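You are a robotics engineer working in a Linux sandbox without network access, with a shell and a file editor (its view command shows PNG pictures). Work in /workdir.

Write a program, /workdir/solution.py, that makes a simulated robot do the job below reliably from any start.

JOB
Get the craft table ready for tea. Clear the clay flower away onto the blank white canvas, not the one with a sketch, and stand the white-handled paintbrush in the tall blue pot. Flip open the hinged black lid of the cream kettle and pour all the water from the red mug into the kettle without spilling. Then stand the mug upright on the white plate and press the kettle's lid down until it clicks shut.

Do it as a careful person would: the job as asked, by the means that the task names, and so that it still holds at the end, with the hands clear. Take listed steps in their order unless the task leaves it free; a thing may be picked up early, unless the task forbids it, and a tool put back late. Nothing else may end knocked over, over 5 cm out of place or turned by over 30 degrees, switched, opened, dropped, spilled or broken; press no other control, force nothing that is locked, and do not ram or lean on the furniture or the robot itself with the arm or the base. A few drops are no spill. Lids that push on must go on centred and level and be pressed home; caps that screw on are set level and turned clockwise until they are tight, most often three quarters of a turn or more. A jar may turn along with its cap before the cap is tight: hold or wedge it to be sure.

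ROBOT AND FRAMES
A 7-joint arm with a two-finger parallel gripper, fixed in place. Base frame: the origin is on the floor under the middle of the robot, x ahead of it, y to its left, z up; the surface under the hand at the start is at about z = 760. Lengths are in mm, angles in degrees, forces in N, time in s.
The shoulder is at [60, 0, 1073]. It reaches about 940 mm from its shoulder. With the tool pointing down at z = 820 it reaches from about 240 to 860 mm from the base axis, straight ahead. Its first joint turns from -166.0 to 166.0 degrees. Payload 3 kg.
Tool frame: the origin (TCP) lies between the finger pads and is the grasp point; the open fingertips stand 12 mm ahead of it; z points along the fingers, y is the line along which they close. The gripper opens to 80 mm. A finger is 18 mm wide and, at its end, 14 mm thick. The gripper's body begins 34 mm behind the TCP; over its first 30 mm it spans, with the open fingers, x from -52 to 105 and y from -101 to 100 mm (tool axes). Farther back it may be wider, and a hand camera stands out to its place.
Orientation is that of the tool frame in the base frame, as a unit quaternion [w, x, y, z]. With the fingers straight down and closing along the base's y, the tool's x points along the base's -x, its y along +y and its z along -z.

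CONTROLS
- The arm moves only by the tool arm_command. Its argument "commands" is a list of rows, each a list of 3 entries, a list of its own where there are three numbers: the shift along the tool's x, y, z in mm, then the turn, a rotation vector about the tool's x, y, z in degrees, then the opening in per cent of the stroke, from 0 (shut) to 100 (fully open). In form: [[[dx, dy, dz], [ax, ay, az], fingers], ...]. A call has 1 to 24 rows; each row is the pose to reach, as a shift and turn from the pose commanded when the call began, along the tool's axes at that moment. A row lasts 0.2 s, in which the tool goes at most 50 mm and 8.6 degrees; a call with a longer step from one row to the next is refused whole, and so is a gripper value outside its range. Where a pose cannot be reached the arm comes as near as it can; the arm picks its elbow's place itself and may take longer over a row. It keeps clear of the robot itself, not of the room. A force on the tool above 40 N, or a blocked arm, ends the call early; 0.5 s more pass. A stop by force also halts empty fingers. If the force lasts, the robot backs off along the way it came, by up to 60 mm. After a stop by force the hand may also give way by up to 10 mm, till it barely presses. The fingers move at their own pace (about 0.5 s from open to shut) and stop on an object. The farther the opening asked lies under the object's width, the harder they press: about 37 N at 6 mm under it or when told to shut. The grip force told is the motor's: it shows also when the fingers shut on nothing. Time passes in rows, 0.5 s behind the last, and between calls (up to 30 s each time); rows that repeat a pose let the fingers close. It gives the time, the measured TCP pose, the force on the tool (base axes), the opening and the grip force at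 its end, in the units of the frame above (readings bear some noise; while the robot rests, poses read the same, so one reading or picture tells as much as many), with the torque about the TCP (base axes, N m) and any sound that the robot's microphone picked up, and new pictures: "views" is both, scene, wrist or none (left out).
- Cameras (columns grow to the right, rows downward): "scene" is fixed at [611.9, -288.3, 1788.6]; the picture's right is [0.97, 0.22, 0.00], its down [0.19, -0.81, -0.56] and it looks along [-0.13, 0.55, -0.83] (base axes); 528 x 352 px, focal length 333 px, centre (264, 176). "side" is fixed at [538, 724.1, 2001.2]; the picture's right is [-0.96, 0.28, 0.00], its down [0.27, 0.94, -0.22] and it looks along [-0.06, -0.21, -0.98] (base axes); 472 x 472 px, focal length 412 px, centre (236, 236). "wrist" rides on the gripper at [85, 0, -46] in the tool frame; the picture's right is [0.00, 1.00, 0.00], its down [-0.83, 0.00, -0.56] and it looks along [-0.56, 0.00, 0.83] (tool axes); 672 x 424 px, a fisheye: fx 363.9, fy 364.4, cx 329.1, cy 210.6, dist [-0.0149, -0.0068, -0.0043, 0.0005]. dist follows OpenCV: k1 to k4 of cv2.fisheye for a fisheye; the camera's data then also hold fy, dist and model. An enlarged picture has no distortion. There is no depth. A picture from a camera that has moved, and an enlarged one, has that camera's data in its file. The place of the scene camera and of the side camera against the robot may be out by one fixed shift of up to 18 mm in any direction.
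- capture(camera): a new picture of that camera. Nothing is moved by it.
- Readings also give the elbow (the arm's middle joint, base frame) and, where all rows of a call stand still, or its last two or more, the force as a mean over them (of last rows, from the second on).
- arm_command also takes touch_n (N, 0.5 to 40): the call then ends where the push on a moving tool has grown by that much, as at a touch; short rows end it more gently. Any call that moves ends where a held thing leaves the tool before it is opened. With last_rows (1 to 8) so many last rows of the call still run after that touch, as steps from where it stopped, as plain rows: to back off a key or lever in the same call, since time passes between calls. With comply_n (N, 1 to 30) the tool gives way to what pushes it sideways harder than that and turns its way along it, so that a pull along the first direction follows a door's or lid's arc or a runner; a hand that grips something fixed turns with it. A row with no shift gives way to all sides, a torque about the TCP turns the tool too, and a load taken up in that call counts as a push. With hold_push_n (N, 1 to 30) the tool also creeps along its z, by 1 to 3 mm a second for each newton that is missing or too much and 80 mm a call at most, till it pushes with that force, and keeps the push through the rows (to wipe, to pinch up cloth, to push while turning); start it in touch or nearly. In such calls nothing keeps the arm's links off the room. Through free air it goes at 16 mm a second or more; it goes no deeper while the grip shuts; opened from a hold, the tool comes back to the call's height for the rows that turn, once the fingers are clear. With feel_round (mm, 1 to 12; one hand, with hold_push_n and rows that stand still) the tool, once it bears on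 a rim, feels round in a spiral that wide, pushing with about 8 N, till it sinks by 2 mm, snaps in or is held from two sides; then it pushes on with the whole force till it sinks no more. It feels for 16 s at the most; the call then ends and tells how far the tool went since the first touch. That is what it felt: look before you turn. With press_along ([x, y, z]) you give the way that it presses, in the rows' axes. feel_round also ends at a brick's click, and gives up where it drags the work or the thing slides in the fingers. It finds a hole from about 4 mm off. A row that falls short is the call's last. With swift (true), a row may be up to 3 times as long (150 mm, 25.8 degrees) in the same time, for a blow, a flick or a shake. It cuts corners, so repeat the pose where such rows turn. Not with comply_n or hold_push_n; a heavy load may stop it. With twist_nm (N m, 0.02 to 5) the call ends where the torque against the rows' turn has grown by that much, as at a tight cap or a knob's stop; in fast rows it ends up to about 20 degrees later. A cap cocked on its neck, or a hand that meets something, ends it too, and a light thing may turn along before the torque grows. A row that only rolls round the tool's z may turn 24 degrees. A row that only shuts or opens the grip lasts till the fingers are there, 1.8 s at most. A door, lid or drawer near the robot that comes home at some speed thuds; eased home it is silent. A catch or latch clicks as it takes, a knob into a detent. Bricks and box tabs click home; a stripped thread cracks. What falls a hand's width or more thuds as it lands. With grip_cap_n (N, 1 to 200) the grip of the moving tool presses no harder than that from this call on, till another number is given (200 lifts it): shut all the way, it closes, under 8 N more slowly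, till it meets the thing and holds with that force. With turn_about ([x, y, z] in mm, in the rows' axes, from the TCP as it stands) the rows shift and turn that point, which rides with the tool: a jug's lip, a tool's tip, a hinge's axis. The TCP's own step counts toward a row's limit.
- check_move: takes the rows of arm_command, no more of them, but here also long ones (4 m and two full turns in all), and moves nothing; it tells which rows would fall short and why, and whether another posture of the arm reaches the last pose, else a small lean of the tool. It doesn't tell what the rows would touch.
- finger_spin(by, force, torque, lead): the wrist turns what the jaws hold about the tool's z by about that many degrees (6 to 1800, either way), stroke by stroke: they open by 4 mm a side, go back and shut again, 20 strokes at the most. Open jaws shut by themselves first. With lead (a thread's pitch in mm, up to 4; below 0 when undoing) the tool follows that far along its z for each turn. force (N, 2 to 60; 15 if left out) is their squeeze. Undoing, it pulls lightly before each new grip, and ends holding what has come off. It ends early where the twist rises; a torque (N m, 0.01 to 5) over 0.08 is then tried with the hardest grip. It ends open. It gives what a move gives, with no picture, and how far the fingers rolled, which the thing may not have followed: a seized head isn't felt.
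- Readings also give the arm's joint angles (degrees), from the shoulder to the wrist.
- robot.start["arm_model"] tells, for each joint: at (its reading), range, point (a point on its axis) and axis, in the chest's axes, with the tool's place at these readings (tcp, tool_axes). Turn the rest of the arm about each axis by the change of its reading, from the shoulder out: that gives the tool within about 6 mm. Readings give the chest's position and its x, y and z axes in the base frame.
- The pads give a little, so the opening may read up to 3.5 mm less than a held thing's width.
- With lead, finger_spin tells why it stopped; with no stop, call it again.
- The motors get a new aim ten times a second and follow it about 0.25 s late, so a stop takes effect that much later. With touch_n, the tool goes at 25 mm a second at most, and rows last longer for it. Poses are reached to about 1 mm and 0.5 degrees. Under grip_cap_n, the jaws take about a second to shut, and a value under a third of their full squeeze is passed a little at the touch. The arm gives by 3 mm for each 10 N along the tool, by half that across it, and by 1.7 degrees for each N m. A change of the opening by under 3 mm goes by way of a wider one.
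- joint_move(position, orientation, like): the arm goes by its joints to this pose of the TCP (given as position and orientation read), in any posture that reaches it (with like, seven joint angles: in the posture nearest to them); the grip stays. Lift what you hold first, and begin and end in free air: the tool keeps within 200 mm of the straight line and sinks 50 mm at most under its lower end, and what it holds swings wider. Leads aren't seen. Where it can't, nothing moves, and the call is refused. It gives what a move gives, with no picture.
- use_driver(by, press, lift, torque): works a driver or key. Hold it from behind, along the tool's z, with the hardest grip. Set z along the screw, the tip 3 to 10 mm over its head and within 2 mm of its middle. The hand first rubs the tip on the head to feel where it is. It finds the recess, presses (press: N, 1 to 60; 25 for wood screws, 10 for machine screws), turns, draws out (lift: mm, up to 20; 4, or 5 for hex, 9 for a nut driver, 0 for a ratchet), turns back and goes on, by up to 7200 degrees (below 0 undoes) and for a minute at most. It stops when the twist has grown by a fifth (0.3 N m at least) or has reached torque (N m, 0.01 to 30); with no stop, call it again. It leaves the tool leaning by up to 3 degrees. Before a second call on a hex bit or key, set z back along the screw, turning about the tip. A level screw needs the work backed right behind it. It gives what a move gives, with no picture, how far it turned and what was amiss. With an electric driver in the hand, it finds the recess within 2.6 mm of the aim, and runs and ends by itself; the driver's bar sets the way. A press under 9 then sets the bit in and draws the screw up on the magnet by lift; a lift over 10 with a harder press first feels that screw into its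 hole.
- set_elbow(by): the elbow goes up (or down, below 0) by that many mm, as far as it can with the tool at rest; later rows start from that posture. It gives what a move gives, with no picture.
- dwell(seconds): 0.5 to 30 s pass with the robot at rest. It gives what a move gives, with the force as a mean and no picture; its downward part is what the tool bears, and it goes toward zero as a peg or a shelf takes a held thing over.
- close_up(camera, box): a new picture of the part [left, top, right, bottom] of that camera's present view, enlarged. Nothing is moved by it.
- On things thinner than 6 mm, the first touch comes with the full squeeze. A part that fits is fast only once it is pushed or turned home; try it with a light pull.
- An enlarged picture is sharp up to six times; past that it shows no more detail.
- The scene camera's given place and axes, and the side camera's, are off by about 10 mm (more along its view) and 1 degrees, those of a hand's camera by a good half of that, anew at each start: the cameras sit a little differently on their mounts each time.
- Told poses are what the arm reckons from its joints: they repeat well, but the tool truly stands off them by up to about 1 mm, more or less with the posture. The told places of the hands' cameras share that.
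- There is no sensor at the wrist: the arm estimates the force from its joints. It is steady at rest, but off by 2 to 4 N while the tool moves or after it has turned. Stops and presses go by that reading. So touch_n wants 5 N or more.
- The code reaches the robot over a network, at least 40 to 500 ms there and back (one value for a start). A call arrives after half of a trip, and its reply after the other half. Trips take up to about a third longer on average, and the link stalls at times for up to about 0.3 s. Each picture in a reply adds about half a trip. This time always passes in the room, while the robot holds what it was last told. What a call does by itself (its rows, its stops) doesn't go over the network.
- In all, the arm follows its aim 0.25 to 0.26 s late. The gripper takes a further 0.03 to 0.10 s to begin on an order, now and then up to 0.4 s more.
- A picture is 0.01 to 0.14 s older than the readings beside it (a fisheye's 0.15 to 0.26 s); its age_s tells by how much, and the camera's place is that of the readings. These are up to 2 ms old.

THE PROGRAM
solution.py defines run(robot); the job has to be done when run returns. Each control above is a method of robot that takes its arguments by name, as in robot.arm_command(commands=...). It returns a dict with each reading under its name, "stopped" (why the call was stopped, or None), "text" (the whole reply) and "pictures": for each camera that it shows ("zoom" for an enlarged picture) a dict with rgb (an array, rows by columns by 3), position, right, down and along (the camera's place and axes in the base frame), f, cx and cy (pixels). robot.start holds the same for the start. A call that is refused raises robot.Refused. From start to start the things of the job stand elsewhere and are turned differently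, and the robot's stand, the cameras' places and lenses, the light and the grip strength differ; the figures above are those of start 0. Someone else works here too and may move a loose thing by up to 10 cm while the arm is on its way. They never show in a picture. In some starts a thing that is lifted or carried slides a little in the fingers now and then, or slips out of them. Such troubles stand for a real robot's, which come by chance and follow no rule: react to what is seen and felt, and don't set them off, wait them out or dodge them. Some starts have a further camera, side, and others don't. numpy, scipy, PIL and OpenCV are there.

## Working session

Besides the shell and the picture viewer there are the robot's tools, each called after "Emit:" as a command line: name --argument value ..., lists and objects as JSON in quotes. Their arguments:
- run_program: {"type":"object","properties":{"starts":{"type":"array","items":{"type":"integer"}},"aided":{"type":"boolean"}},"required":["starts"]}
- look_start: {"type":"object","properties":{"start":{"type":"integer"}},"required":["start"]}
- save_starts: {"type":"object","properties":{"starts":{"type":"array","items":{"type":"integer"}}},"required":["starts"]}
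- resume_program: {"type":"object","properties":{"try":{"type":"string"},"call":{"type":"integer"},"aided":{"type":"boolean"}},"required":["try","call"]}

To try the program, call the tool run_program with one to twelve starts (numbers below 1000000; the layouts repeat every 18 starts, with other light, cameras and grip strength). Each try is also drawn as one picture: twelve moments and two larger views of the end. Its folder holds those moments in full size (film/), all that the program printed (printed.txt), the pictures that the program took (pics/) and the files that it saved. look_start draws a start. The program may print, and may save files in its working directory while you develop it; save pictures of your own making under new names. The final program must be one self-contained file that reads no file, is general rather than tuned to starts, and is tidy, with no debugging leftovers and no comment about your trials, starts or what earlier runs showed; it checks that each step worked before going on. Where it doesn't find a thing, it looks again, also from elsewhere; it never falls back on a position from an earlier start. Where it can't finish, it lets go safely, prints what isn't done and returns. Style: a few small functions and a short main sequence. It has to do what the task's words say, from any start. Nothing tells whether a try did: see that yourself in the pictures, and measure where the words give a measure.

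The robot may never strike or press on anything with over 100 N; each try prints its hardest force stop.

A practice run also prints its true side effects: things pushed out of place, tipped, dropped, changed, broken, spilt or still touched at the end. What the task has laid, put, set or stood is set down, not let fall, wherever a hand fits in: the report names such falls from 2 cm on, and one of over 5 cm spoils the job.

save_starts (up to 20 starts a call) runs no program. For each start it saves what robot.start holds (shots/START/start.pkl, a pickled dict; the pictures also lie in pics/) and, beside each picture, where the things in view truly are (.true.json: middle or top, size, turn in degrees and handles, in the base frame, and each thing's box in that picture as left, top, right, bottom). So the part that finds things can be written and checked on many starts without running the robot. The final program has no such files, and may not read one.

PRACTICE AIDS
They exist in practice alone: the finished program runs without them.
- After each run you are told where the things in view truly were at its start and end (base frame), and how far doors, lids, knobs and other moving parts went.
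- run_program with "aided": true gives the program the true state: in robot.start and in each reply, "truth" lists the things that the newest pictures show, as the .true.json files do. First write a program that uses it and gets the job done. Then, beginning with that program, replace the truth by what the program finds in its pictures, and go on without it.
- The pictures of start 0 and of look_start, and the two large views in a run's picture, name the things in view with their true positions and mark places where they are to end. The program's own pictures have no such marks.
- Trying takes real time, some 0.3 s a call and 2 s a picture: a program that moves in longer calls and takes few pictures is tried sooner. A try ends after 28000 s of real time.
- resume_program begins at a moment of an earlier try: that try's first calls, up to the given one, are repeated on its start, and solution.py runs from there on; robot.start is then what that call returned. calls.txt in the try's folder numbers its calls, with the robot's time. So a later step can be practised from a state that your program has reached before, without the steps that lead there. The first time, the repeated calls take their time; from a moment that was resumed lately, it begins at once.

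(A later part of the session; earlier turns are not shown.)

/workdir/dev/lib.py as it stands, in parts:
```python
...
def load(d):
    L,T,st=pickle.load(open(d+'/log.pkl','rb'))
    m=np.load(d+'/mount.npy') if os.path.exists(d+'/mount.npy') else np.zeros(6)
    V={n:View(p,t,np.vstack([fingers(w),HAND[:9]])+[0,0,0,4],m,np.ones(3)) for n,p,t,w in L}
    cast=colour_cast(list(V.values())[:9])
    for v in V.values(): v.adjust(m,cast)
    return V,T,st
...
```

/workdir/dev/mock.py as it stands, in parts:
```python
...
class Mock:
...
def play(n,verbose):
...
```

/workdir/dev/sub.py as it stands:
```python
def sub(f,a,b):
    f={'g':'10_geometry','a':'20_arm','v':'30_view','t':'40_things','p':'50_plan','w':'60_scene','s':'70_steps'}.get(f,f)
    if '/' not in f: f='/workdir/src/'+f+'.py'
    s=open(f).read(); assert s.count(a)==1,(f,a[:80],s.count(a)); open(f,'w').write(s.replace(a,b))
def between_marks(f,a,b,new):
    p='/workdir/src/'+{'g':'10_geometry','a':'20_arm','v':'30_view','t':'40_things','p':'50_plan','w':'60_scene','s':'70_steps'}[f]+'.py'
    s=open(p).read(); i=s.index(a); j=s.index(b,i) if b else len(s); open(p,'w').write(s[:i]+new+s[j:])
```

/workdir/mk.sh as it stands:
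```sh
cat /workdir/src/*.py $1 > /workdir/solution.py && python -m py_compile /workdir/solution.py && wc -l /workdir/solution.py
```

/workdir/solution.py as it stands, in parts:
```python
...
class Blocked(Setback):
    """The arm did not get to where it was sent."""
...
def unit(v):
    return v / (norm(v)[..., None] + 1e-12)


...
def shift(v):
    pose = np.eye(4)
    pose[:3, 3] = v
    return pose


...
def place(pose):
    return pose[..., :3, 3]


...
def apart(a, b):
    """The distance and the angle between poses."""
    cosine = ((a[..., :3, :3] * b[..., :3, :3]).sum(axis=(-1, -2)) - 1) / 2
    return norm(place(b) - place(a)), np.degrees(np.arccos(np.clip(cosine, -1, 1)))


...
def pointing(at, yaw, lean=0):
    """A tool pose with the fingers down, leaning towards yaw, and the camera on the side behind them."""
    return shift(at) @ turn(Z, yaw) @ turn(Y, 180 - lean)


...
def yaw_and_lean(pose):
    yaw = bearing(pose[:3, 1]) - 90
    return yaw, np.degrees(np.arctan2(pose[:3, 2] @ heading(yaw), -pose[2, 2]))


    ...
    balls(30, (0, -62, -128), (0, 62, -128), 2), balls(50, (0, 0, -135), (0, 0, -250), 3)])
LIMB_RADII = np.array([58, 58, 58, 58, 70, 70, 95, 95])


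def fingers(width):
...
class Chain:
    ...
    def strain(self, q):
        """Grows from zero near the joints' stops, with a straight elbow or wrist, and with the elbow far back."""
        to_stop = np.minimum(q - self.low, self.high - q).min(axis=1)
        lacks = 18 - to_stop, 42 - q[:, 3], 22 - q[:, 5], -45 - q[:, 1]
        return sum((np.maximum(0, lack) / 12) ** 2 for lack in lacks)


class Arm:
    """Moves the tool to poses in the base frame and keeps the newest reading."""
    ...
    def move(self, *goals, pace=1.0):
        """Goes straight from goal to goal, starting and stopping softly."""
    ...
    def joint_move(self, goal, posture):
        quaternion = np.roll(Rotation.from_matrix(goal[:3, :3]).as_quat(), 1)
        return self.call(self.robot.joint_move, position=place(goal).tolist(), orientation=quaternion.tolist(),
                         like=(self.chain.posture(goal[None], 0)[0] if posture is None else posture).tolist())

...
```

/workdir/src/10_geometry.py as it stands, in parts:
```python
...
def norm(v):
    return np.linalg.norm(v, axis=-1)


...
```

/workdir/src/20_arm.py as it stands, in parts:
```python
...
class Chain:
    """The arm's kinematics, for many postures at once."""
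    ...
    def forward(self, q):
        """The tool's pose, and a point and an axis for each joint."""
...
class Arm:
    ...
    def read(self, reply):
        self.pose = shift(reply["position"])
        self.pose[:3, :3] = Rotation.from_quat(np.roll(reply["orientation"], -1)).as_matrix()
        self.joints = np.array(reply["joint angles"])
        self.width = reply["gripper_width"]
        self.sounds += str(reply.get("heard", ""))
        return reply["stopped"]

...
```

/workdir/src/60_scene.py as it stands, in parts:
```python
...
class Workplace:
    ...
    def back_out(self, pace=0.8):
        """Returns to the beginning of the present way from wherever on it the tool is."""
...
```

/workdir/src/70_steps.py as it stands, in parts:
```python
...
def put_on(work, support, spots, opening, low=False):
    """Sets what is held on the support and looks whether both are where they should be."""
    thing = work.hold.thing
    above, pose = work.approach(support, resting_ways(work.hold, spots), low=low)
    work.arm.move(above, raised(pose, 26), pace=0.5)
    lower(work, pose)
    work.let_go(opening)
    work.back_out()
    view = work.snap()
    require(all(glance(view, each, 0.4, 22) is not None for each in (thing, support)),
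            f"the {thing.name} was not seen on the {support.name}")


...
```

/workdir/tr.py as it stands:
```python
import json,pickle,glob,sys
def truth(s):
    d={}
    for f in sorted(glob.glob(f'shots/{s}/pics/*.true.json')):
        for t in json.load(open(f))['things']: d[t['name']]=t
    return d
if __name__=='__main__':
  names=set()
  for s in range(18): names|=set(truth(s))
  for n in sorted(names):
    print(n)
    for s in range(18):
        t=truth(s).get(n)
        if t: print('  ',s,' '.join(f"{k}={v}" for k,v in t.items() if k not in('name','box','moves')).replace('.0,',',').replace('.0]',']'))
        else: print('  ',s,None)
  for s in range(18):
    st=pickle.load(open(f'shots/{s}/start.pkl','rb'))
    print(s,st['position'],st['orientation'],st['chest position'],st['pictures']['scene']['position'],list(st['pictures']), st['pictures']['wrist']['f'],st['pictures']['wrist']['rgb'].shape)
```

```bash
cd /workdir; cat solution.py | tail -60; ls dev; sed -n 1,200p dev/mock.py
```

```text
        """Goes straight from goal to goal, starting and stopping softly."""
        way = np.array([self.pose, *goals])
        times = np.cumsum([0, *(duration(way[:-1], way[1:]) / pace + 0.01)])
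        count = int(times[-1]) + 2
        calls = -(-count // 24)
        ease = (1 - np.cos(np.linspace(0, np.pi, -(-count // calls) + 1)[1:])) / 2
        for call in range(calls):
            marks = np.interp((call + ease) / calls * times[-1], times, np.arange(len(way))) - 1e-9
            poses = [between(way[int(mark)], way[int(mark) + 1], mark % 1) for mark in marks]
            stopped = self.rows(poses)
            if stopped or max(apart(self.pose, poses[-1])) > 10:
                raise Blocked(stopped or "the arm fell short")

    def feel(self, goal, force=7):
        """Creeps towards the goal; tells whether something was touched on the way."""
        count = int(np.clip(apart(self.pose, goal)[0] / 2, 2, 24))
        parts = np.linspace(0, 1, count + 1)[1:]
        stopped = self.rows([between(self.pose, goal, part) for part in parts], touch_n=force)
        require("blocked" not in str(stopped), stopped, Blocked)
        return bool(stopped)

    def jaws(self, width, force=200):
        self.opening = float(np.clip(width / 0.8, 0, 100))
        self.rows([self.pose] * 2, grip_cap_n=force)

    def raise_elbow(self):
        self.call(self.robot.set_elbow, by=300)

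    def joint_move(self, goal, posture):
        quaternion = np.roll(Rotation.from_matrix(goal[:3, :3]).as_quat(), 1)
        return self.call(self.robot.joint_move, position=place(goal).tolist(), orientation=quaternion.tolist(),
                         like=(self.chain.posture(goal[None], 0)[0] if posture is None else posture).tolist())

    def swing_to(self, goal, posture=None):
        """Goes by the joints, if need be by way of a pose in which the upper arm is upright and free to turn."""
        if self.joint_move(goal, posture):
            around = bearing(place(self.pose))
            upright = pointing(620 * heading(around) + TRAVEL_HEIGHT * Z, around + MIDDLE_TWIST)
            self.move(*sweep(self.pose, upright))
            self.raise_elbow()
            if self.joint_move(upright, None) or self.joint_move(goal, posture):
                self.move(*sweep(self.pose, goal), goal)
def run(robot):
    np.set_printoptions(precision=1,suppress=True)
    arm=Arm(robot); arm.opening=34/.8; print(robot.start['text'][:600]); print(arm.chain.low,arm.chain.high)
    cam=shift([189.6, 651.7, 1040.5]); cam[:3,:3]=np.transpose([[-0.8738, 0.4863, 0.0085],[0.2199, 0.3794, 0.8987],[0.4338, 0.7872, -0.4385]])
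    rel=shift([85.5,0,-47.5]); rel[:3,:3]=np.transpose([[0,1,0],unit(np.array([-.83,0,-.56])),unit(np.array([-.56,0,.83]))])
    goal=cam@np.linalg.inv(rel); print(place(goal),yaw_and_lean(goal),twist_of(goal),twist_of(arm.pose))
    print('planned',[arm.chain.posture(goal[None],s)[0] for s in (0,-35,35,-70,70)])
    real=robot.arm_command
    class R:
        Refused=robot.Refused; set_elbow=robot.set_elbow
        def arm_command(s,**k):
            o=real(**k); print(o['text'][:330].replace('\n',' ')); return o
    arm.robot=R()
    for k in range(2):
        try: arm.move(goal,pace=0.8)
        except Setback as e: print(e)
        print(apart(arm.pose,goal),arm.joints)
        arm.raise_elbow(); print(arm.joints)
base0.py
cache.py
collect.py
e1.py
e2.py
e3.py
e4.py
exp1.py
fuzz.py
inject.py
inject2.py
j.py
lib.py
lib2.py
lift_test.py
mock.py
mugonly.py
redpics.py
show.py
slides.py
solution_035.py
solution_039.py
solution_042.py
sub.py
sum.py
t1.py
t10.py
t11.py
t12.py
t13.py
t14.py
t15.py
t16.py
t17.py
t18.py
t19.py
t2.py
t20.py
t21.py
t22.py
t23.py
t24.py
t25.py
t26.py
t27.py
t28.py
t29.py
t3.py
t30.py
t31.py
t32.py
t33.py
t34.py
t35.py
t36.py
t37.py
t38.py
t39.py
t4.py
t40.py
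t41.py
t42.py
t43.py
t44.py
t45.py
t46.py
t47.py
t48.py
t5.py
t50.py
t51.py
t52.py
t53.py
t54.py
t55.py
t56.py
t57.py
t58.py
t59.py
t6.py
t60.py
t7.py
t8.py
t9.py
trace.py
trace2.py
# kinematic stand-in for the robot: checks the planning on all layouts
exec(open('/workdir/dev/lib2.py').read())
from tr import truth
class Mock:
    class Refused(Exception): pass
    def __init__(s,st):
        s.start=st; s.c=Chain(st); s.q=np.array([st['joint angles']]); s.w=80; s.pose=s.c.forward(s.q)[0][0]
    def reply(s,stopped=None):
        s.pose=s.c.forward(s.q)[0][0]
        return {'position':place(s.pose),'orientation':np.roll(Rotation.from_matrix(s.pose[:3,:3]).as_quat(),1),'joint angles':s.q[0],'gripper_width':s.w,'stopped':stopped}
    def arm_command(s,commands,**k):
        for d,r,o in commands:
            s.q,m=s.c.track(s.q,(s.pose@shift(d)@turn(r,1))[None],3)
        s.w=o*.8 if o else s.grip
        return s.reply()
    def joint_move(s,position,orientation,like): s.q=np.array([like]); return s.reply()
    def set_elbow(s,by):
        for _ in range(60):
            c=np.vstack([s.c.track(s.q+d*np.array([2,0,-2,0,0,0,0])+e*np.array([0,0,0,0,2,0,0]),s.pose[None],3)[0] for d,e in((0,0),(1,0),(-1,0),(0,1),(0,-1))])
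            t,p,_=s.c.forward(c); k=np.argmax(p[:,3,2]-10*np.maximum(0,apart(t,s.pose)[0]-.1))
            if k==0: break
            s.q=c[[k]]
        return s.reply()
    def dwell(s,**k): pass
def play(n,verbose):
    st=pickle.load(open(f'/workdir/shots/{n}/start.pkl','rb')); T=truth(n); CL={}
    for f in sorted(glob.glob('/workdir/cache/run/*.pkl')):
        if int(f.split('s')[-1][:-4])%18==n:
            _,cl,T2=pickle.load(open(f,'rb')); CL.update({k:v[cKDTree(v).query_ball_point(v,32,return_length=True)>(v[:,2]-TABLE)/12] for k,v in cl.items() if len(v)}); T={**T2,**T}
    R=Mock(st); out=[]; G=globals(); lid=[True]
    def stock(w):
        "stock"
        for t in w.things: t.pose=true_pose(T,t.name) if t.name!='pot' or 'brush pot' in T else shift(POTS[n])
    def examine(w,t): w.look_round(t); c=CL.get(t.name,t.clutter); t.clutter=c[np.all([norm((c-place(o.pose))[:,:2])>r for o,r in((w.pot,30),(w.plate,100),(w.canvas,80))],0)]; return [1]
    def feel(a,goal,force=7):
        f=sys._getframe(1); name=f.f_code.co_name
        if name=='pick_up': R.grip={'flower':73,'brush':6,'mug':5.5}[f.f_locals['thing'].name]; a.move(raised(goal,3)); return False
        if name=='take_mug': R.grip=79; a.move(goal); return False
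        if name=='put_back': a.move(f.f_locals['pose'])
        if name=='take_knob': R.grip=23; a.move(goal); lid[0]=not lid[0]; a.sounds='click'; return False
        if name=='lower': a.move(f.f_locals['pose'])
        return True
    def reh(chain,q,ways,*a):
        r=rehearse0(chain,q,ways,*a); f=sys._getframe(1); L=f.f_locals; c=L['costs'].copy(); b=np.argmin(c+r); p=ways[b,-1]; y,l=yaw_and_lean(p)
        while f.f_code.co_name in('plan','go','approach','prospect'): f=f.f_back
        fn=f.f_code.co_name
        if (r[b]>verbose and fn not in('take_mug','take_brush')) or fn in sys.argv: out.append('%s:%s c%.0f+%.0f t%.0f l%.0f z%.0f'%(fn[:4],L['target'].name[:3],c[b],r[b],twist_of(p),l,p[2,3])+(' sw%d'%L['swings'][b] if 'swings' in L and L['swings'][b] else '')+(' s%+d'%yaw_and_lean(np.linalg.inv(L['hold'].grip))[0] if fn=='pour_water' else ''))
        G['LAST'][fn,L['target'].name]=(chain,q,ways,a,c,r,b)
        return r
    Workplace.take_stock=stock; Workplace.examine=examine; Workplace.snap=lambda w:None; Arm.feel=feel
    G.update(best_mug_grip=lambda v,g:g[len(g)//2],mug_overlap=lambda *a:[1],speck_agreement=lambda *a:[0],LAST={},rehearse=reh,glance=lambda v,t,*a:t.pose,lid_shut=lambda *a:lid[0],brush_in_pot=lambda v,p:('stand_brush','pot') in LAST,mug_in_hand=lambda v,g:g.grip,brush_in_hand=lambda v,g:g.grip)
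    if 'only' in sys.argv:
        w=Workplace(R); stock(w); [attempt(G[s],w) for s in sys.argv[sys.argv.index('only')+1:]]; print(n,' | '.join(out),flush=True); return
    run(R); print(n,' | '.join(out),flush=True)
req=require; rehearse0=rehearse; POTS={5:(971,33,760)}
if sys.argv[0].endswith('mock.py'):
    for n in eval(sys.argv[1]): play(n,float(sys.argv[2]))
```

```bash
cd /workdir; cat runs/043_start155/printed.txt | cut -c1-420; ls runs/042_start155 runs/042_start155/pics | head -20; cat dev/fuzz.py
```

```text
time: 607.2
position: [420.3, 752.7, 884.3]
orientation: [0.259, 0.046, 0.965, -0.009]
contact_force: [-1.0, -1.1, 0.0]
moment: [0.09, -0.11, 0.02]
gripper_width: 34.1
finger_force: 0.0
joint angles: [73.4, 82.6, -17.3, 16.8, -12.5, 74.3, 80.4]
elbow: [175.9, 303.0, 1036.1]
joints allow a turn about the tool's z of: [40.0, -290.0]
chest position: [-0.0, 0.0, 1073.1]
chest axes: [[1.0, 0.0, 0.0], [0.0, 1.0, 0.0], [0.0, 0.0, 1.0]]
[-164.  -99. -164.    6. -164.  -33. -209.] [164.  99. 164. 174. 164. 179. 119.]
[ 237.2  737.2 1042.1] (np.float64(60.90254525259434), np.float64(29.989145237498374)) -11.262527178614093 -66.18051731134094
planned [array([ 79.6,  26.4,  -3. ,  96.3, -13.2,  28.9,  26.5]), array([ 53.8,  29.3,  27.1,  94.7, -36.3,  33.6,  39.9]), array([106. ,  30.5, -33.1,  96.3,  13.9,  29. ,   9.7]), array([ 39.3,  35.6,  46.3,  93.1, -51.9,  39.8,  47.5]), array([121. ,  38.9, -52.3,  94.7,  36.1,  33.5,  -3.3])]
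time: 608.6 position: [409.8, 753.3, 893.7] orientation: [0.258, 0.016, 0.966, 0.0] contact_force: [-0.9, -2.0, -0.3] moment: [0.19, 0.0, 0.04] gripper_width: 34.1 finger_force: 0.0 joint angles: [72.2, 87.9, -16.6, 5.7, -12.3, 78.0, 76.5] elbow: [179.9, 296.1, 1005.1] out of reach, approached as far as the arm can: row 4 (row 4
the arm fell short
(np.float64(228.21128897140287), np.float64(62.67256252727522)) [ 72.2  87.9 -16.6   5.7 -12.3  78.   76.5]
Traceback (most recent call last):
  File "solution.py", line 334, in run
    arm.raise_elbow(); print(arm.joints)
    ~~~~~~~~~~~~~~~^^
  File "solution.py", line 301, in raise_elbow
    self.call(self.robot.set_elbow, by=300)
    ~~~~~~~~~^^^^^^^^^^^^^^^^^^^^^^^^^^^^^^
  File "solution.py", line 264, in call
    return self.read(control(**arguments))
                     ~~~~~~~^^^^^^^^^^^^^
TypeError: Robot.__getattr__.<locals>.call() takes 0 positional arguments but 1 was given
runs/042_start155:
calls.txt
film
film.png
pics
printed.txt
solution.py

runs/042_start155/pics:
000_scene.json
000_scene.png
000_side.json
000_side.png
000_wrist.json
000_wrist.png
004_wrist.json
004_wrist.png
009_wrist.json
009_wrist.png
014_wrist.json
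import sys; A=sys.argv[:]; sys.argv=['x']
exec(open('/workdir/dev/mock.py').read())
import io,contextlib,traceback
tp0=true_pose; run0=run
def trial(seed):
    rng=np.random.default_rng(seed); G=globals(); n=seed%18; wild=rng.choice(['mug','brush','flower','kettle','plate','pot','canvas']); info=[wild]
    def tp(T,name):
        p=tp0(T,name); p=shift(np.r_[rng.normal(0,3,2),0])@p@turn(Z,rng.normal(0,3))
        if name==wild:
            p=shift(rng.uniform(0,{'mug':60,'brush':60,'flower':30,'kettle':30,'pot':15}.get(name,60))*heading(rng.uniform(0,360)))@p
            if name in('mug','brush','flower'): p=p@turn(Z,rng.uniform(-40,40))
        return p
    def run(R):
        a={'m':0,'b':0}; slippy=rng.random()<.5
        def mug(v,t):
            if a.get('mt') is not t: a['mt']=t; a['m']=0
            if slippy and rng.random()<.35: a['m']-=rng.uniform(5,14); info.append('m%.0f'%a['m'])
            return turn(Y,a['m'])@t.grip
        def brush(v,t):
            if a.get('bt') is not t: a['bt']=t; a['b']=0
            if slippy and rng.random()<.3: a['b']+=rng.uniform(5,15); info.append('b%.0f'%a['b'])
            pv=np.array([-70,0,3.5]); return t.grip@shift(pv)@turn(-Y,a['b'])@shift(-pv)
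        G.update(mug_in_hand=mug,brush_in_hand=brush); run0(R)
    G.update(true_pose=tp,run=run); buf=io.StringIO()
    with contextlib.redirect_stdout(buf):
        try: play(n,25)
        except Exception: print('CRASH',traceback.format_exc()[-400:])
    L=[l.replace('Setback while trying to','S') for l in buf.getvalue().splitlines() if 'turned in the fingers' not in l]
    print(seed,*info,':',' // '.join(L),flush=True)
for s in range(int(A[1]),int(A[2])): trial(s)
```

```bash
cd /workdir; export OMP_NUM_THREADS=1 OPENBLAS_NUM_THREADS=1; sh mk.sh; head -20 dev/lib2.py; cat > dev/t61.py <<'E'
import sys; A=sys.argv[:]; sys.argv=['x']
exec(open('/workdir/dev/mock.py').read())
st=pickle.load(open('/workdir/shots/11/start.pkl','rb')); c=Chain(st)
for q4 in (6,12,17,22,27,32,37,42,50,57,70):
    t,p,a=c.forward(np.array([[0,60,0,q4,0,70,0.]])); print(q4, norm(p[0,5]-p[0,1]).round(1), norm(p[0,4]-p[0,1]).round(1))
E
python dev/t61.py; tail -12 dev/trace.py | cut -c1-300; ls runs/039_start13*/ runs/041_start136 | head -30; ls runs/*/*.pkl | wc -l
```

```text
1392 /workdir/solution.py
exec(open('/workdir/dev/lib.py').read())
def load2(d):
    L,m,c,st,cl=pickle.load(open(d+'/log.pkl','rb'))
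    return [(n,f,name,View(p,t,r,m,c),T) for n,f,name,p,t,r,T in L],st,cl
def draw(v,pts,im,c):
    u,w=v.pixels(*pts.T)
    for a,b in zip(u,w): cv2.circle(im,(int(round(a)),int(round(b))),1,c,-1)
def groups(L):
    G=[]; i=0
    while i<len(L):
        k=4 if L[i][1]=='look_round' else 1
        if L[i][1]!='survey' and i+k<=len(L): G.append((L[i+k-1][0],L[i][2],[l[3] for l in L[i:i+k]],L[i+k-1][4]))
        i+=k
    return G
def cached(name,pat='*'):
    for f in sorted(glob.glob(f'/workdir/cache/{name}/{pat}.pkl')):
        g,m,c,T=pickle.load(open(f,'rb')); yield f.split('/')[-1][:-4],[View(*x,m,c) for x in g],T
def cue_values(vs,th,pose,step=.8):
    out=[]; yaw=bearing(pose[:3,0]); cells=int(th.size/step)+4
    for cue in th.cues:
6 707.7 707.7
12 713.5 713.5
17 716.8 716.8
22 718.8 718.8
27 719.4 719.4
32 718.6 718.6
37 716.5 716.5
42 713.1 713.1
50 704.8 704.8
57 694.7 694.7
70 669.2 669.2
def require(c,trouble,*a):
    if not c: note('SETBACK',trouble)
    _req(c,trouble,*a)
def run(robot):
    try:
        _run(_Spy(robot)); w=_W[0]; p=w.mug.top(); note('END')
        w.go([Option(abs(l+20)/10,[shift((0,0,0))@(lambda o:shift(p+250*Z-carried(o,EYE[None])[0])@o)(pointing(p,bearing(p)+t,l))]) for t in(-90,90,150) for l in(-30,-20,-10)],w.mug); v=w.snap()
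        u,q=(int(a) for a in v.pixels(*p)); cv2.imwrite('mug_end.png',v.rgb[max(0,q-80):q+80,max(0,u-80):u+80,::-1])
    except Exception:
        import traceback; note('CRASH',traceback.format_exc()[-900:]); print('CRASH')
    finally:
        w=_W[0]; _pk.dump((_LOG,w.mount,w.cast,{k:v for k,v in robot.start.items() if k!='pictures'},{t.name:t.clutter for t in w.things}),open('log.pkl','wb')); _pk.dump(_J,open('joints.pkl','wb'))
runs/039_start138/:
calls.txt
film
film.png
pics
printed.txt
solution.py

runs/039_start139/:
calls.txt
film
film.png
pics
printed.txt
solution.py

runs/041_start136:
calls.txt
film
film.png
joints.pkl
log.pkl
mug_end.png
notes.txt
pics
printed.txt
solution.py
197
```

```bash
cd /workdir; export OMP_NUM_THREADS=1 OPENBLAS_NUM_THREADS=1; cat > dev/t62.py <<'E'
import glob,pickle,numpy as np,collections
R=collections.defaultdict(list)
for f in sorted(glob.glob('/workdir/runs/*/joints.pkl')):
    J=pickle.load(open(f,'rb')); d=f.split('/')[-2]; n=int(d.split('start')[1])
    if int(d[:3])<26: continue
    j=min(J,key=lambda j:j[3]['joint angles'][3])
    if j[3]['joint angles'][3]<55: R[n%18].append('%s:%.0f(%s %s)'%(d[:3]+'/'+str(n),j[3]['joint angles'][3],j[4] and j[4][0],np.round(j[3]['position']).astype(int).tolist()))
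for k in sorted(R): print(k,*R[k])
E
python dev/t62.py
cat > dev/t63.py <<'E'
import sys; A=sys.argv[:]; sys.argv=['x']
exec(open('/workdir/dev/mock.py').read())
att=attempt; rep=Mock.reply; M=[]
def reply(s,stopped=None): M.append(s.q[0,3]); return rep(s,stopped)
Mock.reply=reply
def attempt(step,w):
    M.clear(); r=att(step,w)
    if M and min(M)<55: print(step.__name__,'%.0f'%min(M),end='; ')
    return r
for n in eval(A[1]): play(n,8)
E
(python dev/t63.py "range(9)" > /tmp/a.txt 2>&1 & python dev/t63.py "range(9,18)" > /tmp/b.txt 2>&1; wait); cat /tmp/a.txt /tmp/b.txt | cut -c1-250
```

```text
clear_flower 51; 0 
clear_flower 50; 1 
clear_flower 43; stand_brush 52; open_lid 52; 2 
clear_flower 51; 3 
stand_brush 40; 4 
stand_brush 40; 5 
clear_flower 51; pour_water 48; 6 
stand_brush 54; 7 
clear_flower 43; stand_brush 46; stand_mug 49; 8 
clear_flower 40; stand_brush 51; 9 
clear_flower 55; stand_brush 34; 10 pick:bru c10+9 t126 l-10 z781 sw-70 | pour:ket c4+8 t93 l-84 z1124 s-220
clear_flower 35; stand_brush 47; open_lid 51; pour_water 55; stand_mug 32; shut_lid 41; 11 pour:ket c4+9 t-81 l-84 z1124 s-139
clear_flower 50; stand_brush 40; 12 
pour_water 41; 13 
stand_brush 51; 14 
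stand_brush 50; 15 
clear_flower 51; 16 
clear_flower 33; stand_brush 49; 17 Traceback (most recent call last):
  File "/workdir/dev/t62.py", line 4, in <module>
    J=pickle.load(open(f,'rb')); d=f.split('/')[-2]; n=int(d.split('start')[1])
EOFError: Ran out of input
```

```bash
cd /workdir; sed -i 's/^    J=pickle.load(open(f,.rb.)); d=/    try: J=pickle.load(open(f,"rb"))\n    except EOFError: continue\n    d=/' dev/t62.py; python dev/t62.py | cut -c1-420
```

```text
0 033/108:48(brush [934, 19, 875])
1 034/91:39(None [670, 420, 1085])
2 033/110:47(None [744, 30, 1072]) 034/110:45(None [745, 30, 1072]) 034/92:45(None [570, 446, 951]) 041/146:50(None [604, 631, 1029])
5 034/95:39(brush [960, 44, 875])
6 036/96:51(None [675, 367, 1085]) 037/96:45(mug [334, 445, 1122])
9 036/135:39(None [735, 360, 1085]) 037/135:40(None [735, 360, 1084])
11 033/119:26(mug [422, 787, 850])
13 033/121:42(None [279, 730, 1099]) 041/139:40(None [282, 730, 1099])
15 041/141:47(mug [378, 781, 848])
```

```bash
cd /workdir; export OMP_NUM_THREADS=1 OPENBLAS_NUM_THREADS=1; cat > /tmp/e.py <<'E'
exec(open('dev/sub.py').read())
sub('a','''LIMB_RADII = np.array([58, 58, 58, 58, 70, 70, 95, 95])
''','''LIMB_RADII = np.array([58, 58, 58, 58, 70, 70, 95, 95])
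STRAIGHT_ELBOW = 27
''')
sub('a','''42 - q[:, 3], 22''','''2 * (STRAIGHT_ELBOW + 25 - q[:, 3]), 22''')
sub('a','''                raise Blocked(stopped or "the arm fell short")
''','''                self.unlock_elbow()
                raise Blocked(stopped or "the arm fell short")
''')
sub('a','''    def swing_to(self''','''    def unlock_elbow(self):
        """An elbow that has gone over straight cannot draw the hand in; this bends it back with the tool in place."""
        over = STRAIGHT_ELBOW - self.joints[3]
        if over > 0:
            self.joint_move(self.pose, self.joints + over * np.array([0, -1.1, 0, 2, 0, -0.9, 0]))

    def swing_to(self''')
sub('s','''    work.back_out()
    if isinstance(trouble, BadHold):''','''    try:
        work.back_out()
    finally:
        work.way = []
    if isinstance(trouble, BadHold):''')
E
python /tmp/e.py; cat > dev/t64.py <<'E'
def run(robot):
    np.set_printoptions(precision=1,suppress=True)
    arm=Arm(robot); arm.opening=34/.8
    cam=shift([189.6, 651.7, 1040.5]); cam[:3,:3]=np.transpose([[-0.8738, 0.4863, 0.0085],[0.2199, 0.3794, 0.8987],[0.4338, 0.7872, -0.4385]])
    rel=shift([85.5,0,-47.5]); rel[:3,:3]=np.transpose([[0,1,0],unit(np.array([-.83,0,-.56])),unit(np.array([-.56,0,.83]))])
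    goal=cam@np.linalg.inv(rel); goal=pointing(place(goal),*yaw_and_lean(goal))
    call=arm.call
    def c(control,**k):
        r=call(control,**k); print('  ',list(k),r,place(arm.pose),arm.joints); return r
    arm.call=c
    for k in range(3):
        try: arm.move(goal,pace=0.8); break
        except Setback as e: print(e)
        print(apart(arm.pose,goal),arm.joints)
E
cat src/10*.py src/20*.py dev/t64.py > solution.py
```

```text
(no output)
```

Emit:
resume_program --try "042_start155" --call 355

```text
start 155: the program ran to its end; ended at 615 s after 3 calls; force stops 0; side effects: none; picture: runs/044_start155/film.png
truly, at the start (base frame, mm): clay flower middle [749.0, 481.0, 789.0], turned -180.0 degrees; blank canvas middle [745.0, 171.0, 768.0], turned 9.0 degrees; flat paintbrush middle [588.0, 393.0, 772.0], turned 76.0 degrees; brush pot top [938.0, 165.0, 764.0], turned 116.0 degrees; kettle lid middle [330.0, 562.0, 959.0], turned to -0.0 degrees (shut 0.0, open 82.0); mug middle [293.0, 241.0, 807.0], turned -83.0 degrees; kettle middle [358.0, 560.0, 858.0], turned -4.0 degrees; side plate middle [432.0, 807.0, 770.0], turned -34.0 degrees
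truly, at the end (base frame, mm): clay flower middle [727.0, 172.0, 794.0], turned 151.0 degrees; blank canvas middle [745.0, 171.0, 768.0], turned 9.0 degrees; flat paintbrush middle [955.0, 152.0, 845.0], turned -35.0 degrees; brush pot top [938.0, 165.0, 764.0], turned 116.0 degrees; kettle lid middle [380.0, 559.0, 1016.0], turned to 81.9 degrees (shut 0.0, open 82.0); mug middle [419.0, 799.0, 814.0], turned 133.0 degrees; kettle middle [358.0, 560.0, 858.0], turned -4.0 degrees; side plate middle [432.0, 807.0, 770.0], turned -34.0 degrees; kettle switch middle [375.0, 462.0, 782.0], turned to 0.0 degrees (shut 0.0, open 14.0)
truly, parts that move: kettle lid turns from 0 (shut) to 82 (open) degrees: -0 at the start, -0 to 81.9 on the way, 81.9 at the end; kettle switch turns from 0 (shut) to 14 (open) degrees: 0 at the start, 0 to 0 on the way, 0 at the end
   ['commands'] None [409.7 753.1 894. ] [ 72.2  88.1 -16.6   5.2 -12.3  78.1  76.4]
   ['position', 'orientation', 'like'] None [409.8 753.3 893.6] [ 77.3  65.1 -14.9  48.1 -17.6  59.3  81.7]
the arm fell short
(np.float64(228.27632276352278), np.float64(62.53487276993269)) [ 77.3  65.1 -14.9  48.1 -17.6  59.3  81.7]
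   ['commands'] None [ 237.1  737.3 1043.7] [ 72.3  26.5   5.4  95.7 -20.5  30.4  30.9]
```

```bash
cd /workdir; export OMP_NUM_THREADS=1 OPENBLAS_NUM_THREADS=1; sh mk.sh; (python dev/t63.py "range(9)" > /tmp/a.txt 2>&1 & python dev/t63.py "range(9,18)" > /tmp/b.txt 2>&1; wait); cat /tmp/a.txt /tmp/b.txt | cut -c1-250
```

```text
1403 /workdir/solution.py
Still running in the background as job /tmp/bash_jobs.1000/d9a55f251055 (pid 11534).
```

```bash
cd /workdir; cat /tmp/bash_jobs.1000/d9a55f251055/stdout /tmp/bash_jobs.1000/d9a55f251055/stderr; diff solution.py dev/solution_042.py
```

```text
1403 /workdir/solution.py
clear_flower 51; 0 
clear_flower 51; 1 
stand_brush 52; open_lid 52; 2 
clear_flower 51; 3 
4 
stand_brush 46; 5 
clear_flower 51; pour_water 48; 6 
stand_brush 54; 7 
clear_flower 50; stand_brush 53; stand_mug 49; 8 
stand_brush 51; 9 
clear_flower 55; stand_brush 34; 10 pick:bru c24+9 t126 l-10 z781 sw-70 | stan:pot c2+17 t-32 l64 z1210 sw-35 | pour:ket c4+8 t93 l-84 z1124 s-220
clear_flower 50; stand_brush 47; open_lid 51; pour_water 55; stand_mug 42; 11 pour:ket c4+9 t-81 l-84 z1124 s-139 | put_:pla c2+8 t-51 l30 z843
clear_flower 51; stand_brush 44; 12 
13 
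stand_brush 51; 14 
stand_brush 50; 15 
clear_flower 51; 16 
clear_flower 51; stand_brush 49; 17 
173d172
< STRAIGHT_ELBOW = 27
240c239
<         lacks = 18 - to_stop, 2 * (STRAIGHT_ELBOW + 25 - q[:, 3]), 22 - q[:, 5], -45 - q[:, 1]
---
>         lacks = 18 - to_stop, 42 - q[:, 3], 22 - q[:, 5], -45 - q[:, 1]
287d285
<                 self.unlock_elbow()
310,315d307
<     def unlock_elbow(self):
<         """An elbow that has gone over straight cannot draw the hand in; this bends it back with the tool in place."""
<         over = STRAIGHT_ELBOW - self.joints[3]
<         if over > 0:
<             self.joint_move(self.pose, self.joints + over * np.array([0, -1.1, 0, 2, 0, -0.9, 0]))
< 
1373,1376c1365
<     try:
<         work.back_out()
<     finally:
<         work.way = []
---
>     work.back_out()
```

```bash
cd /workdir; sh mk.sh; awk 'length>120' solution.py; grep -n -i "truth\|debug\|pickle\|open(" solution.py; cp solution.py dev/solution_045.py
```

```text
1403 /workdir/solution.py
1236:def lid_is_open(work):
1245:    if not lid_is_open(work):
1251:        require(lid_is_open(work), "the lid did not stay open")
1339:    arc = take_knob(work, (LID_OPEN - 1) * lid_is_open(work), 3, 7)
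1343:    require(pressed and "click" in arm.sounds and not lid_is_open(work), "the lid did not click shut")
```

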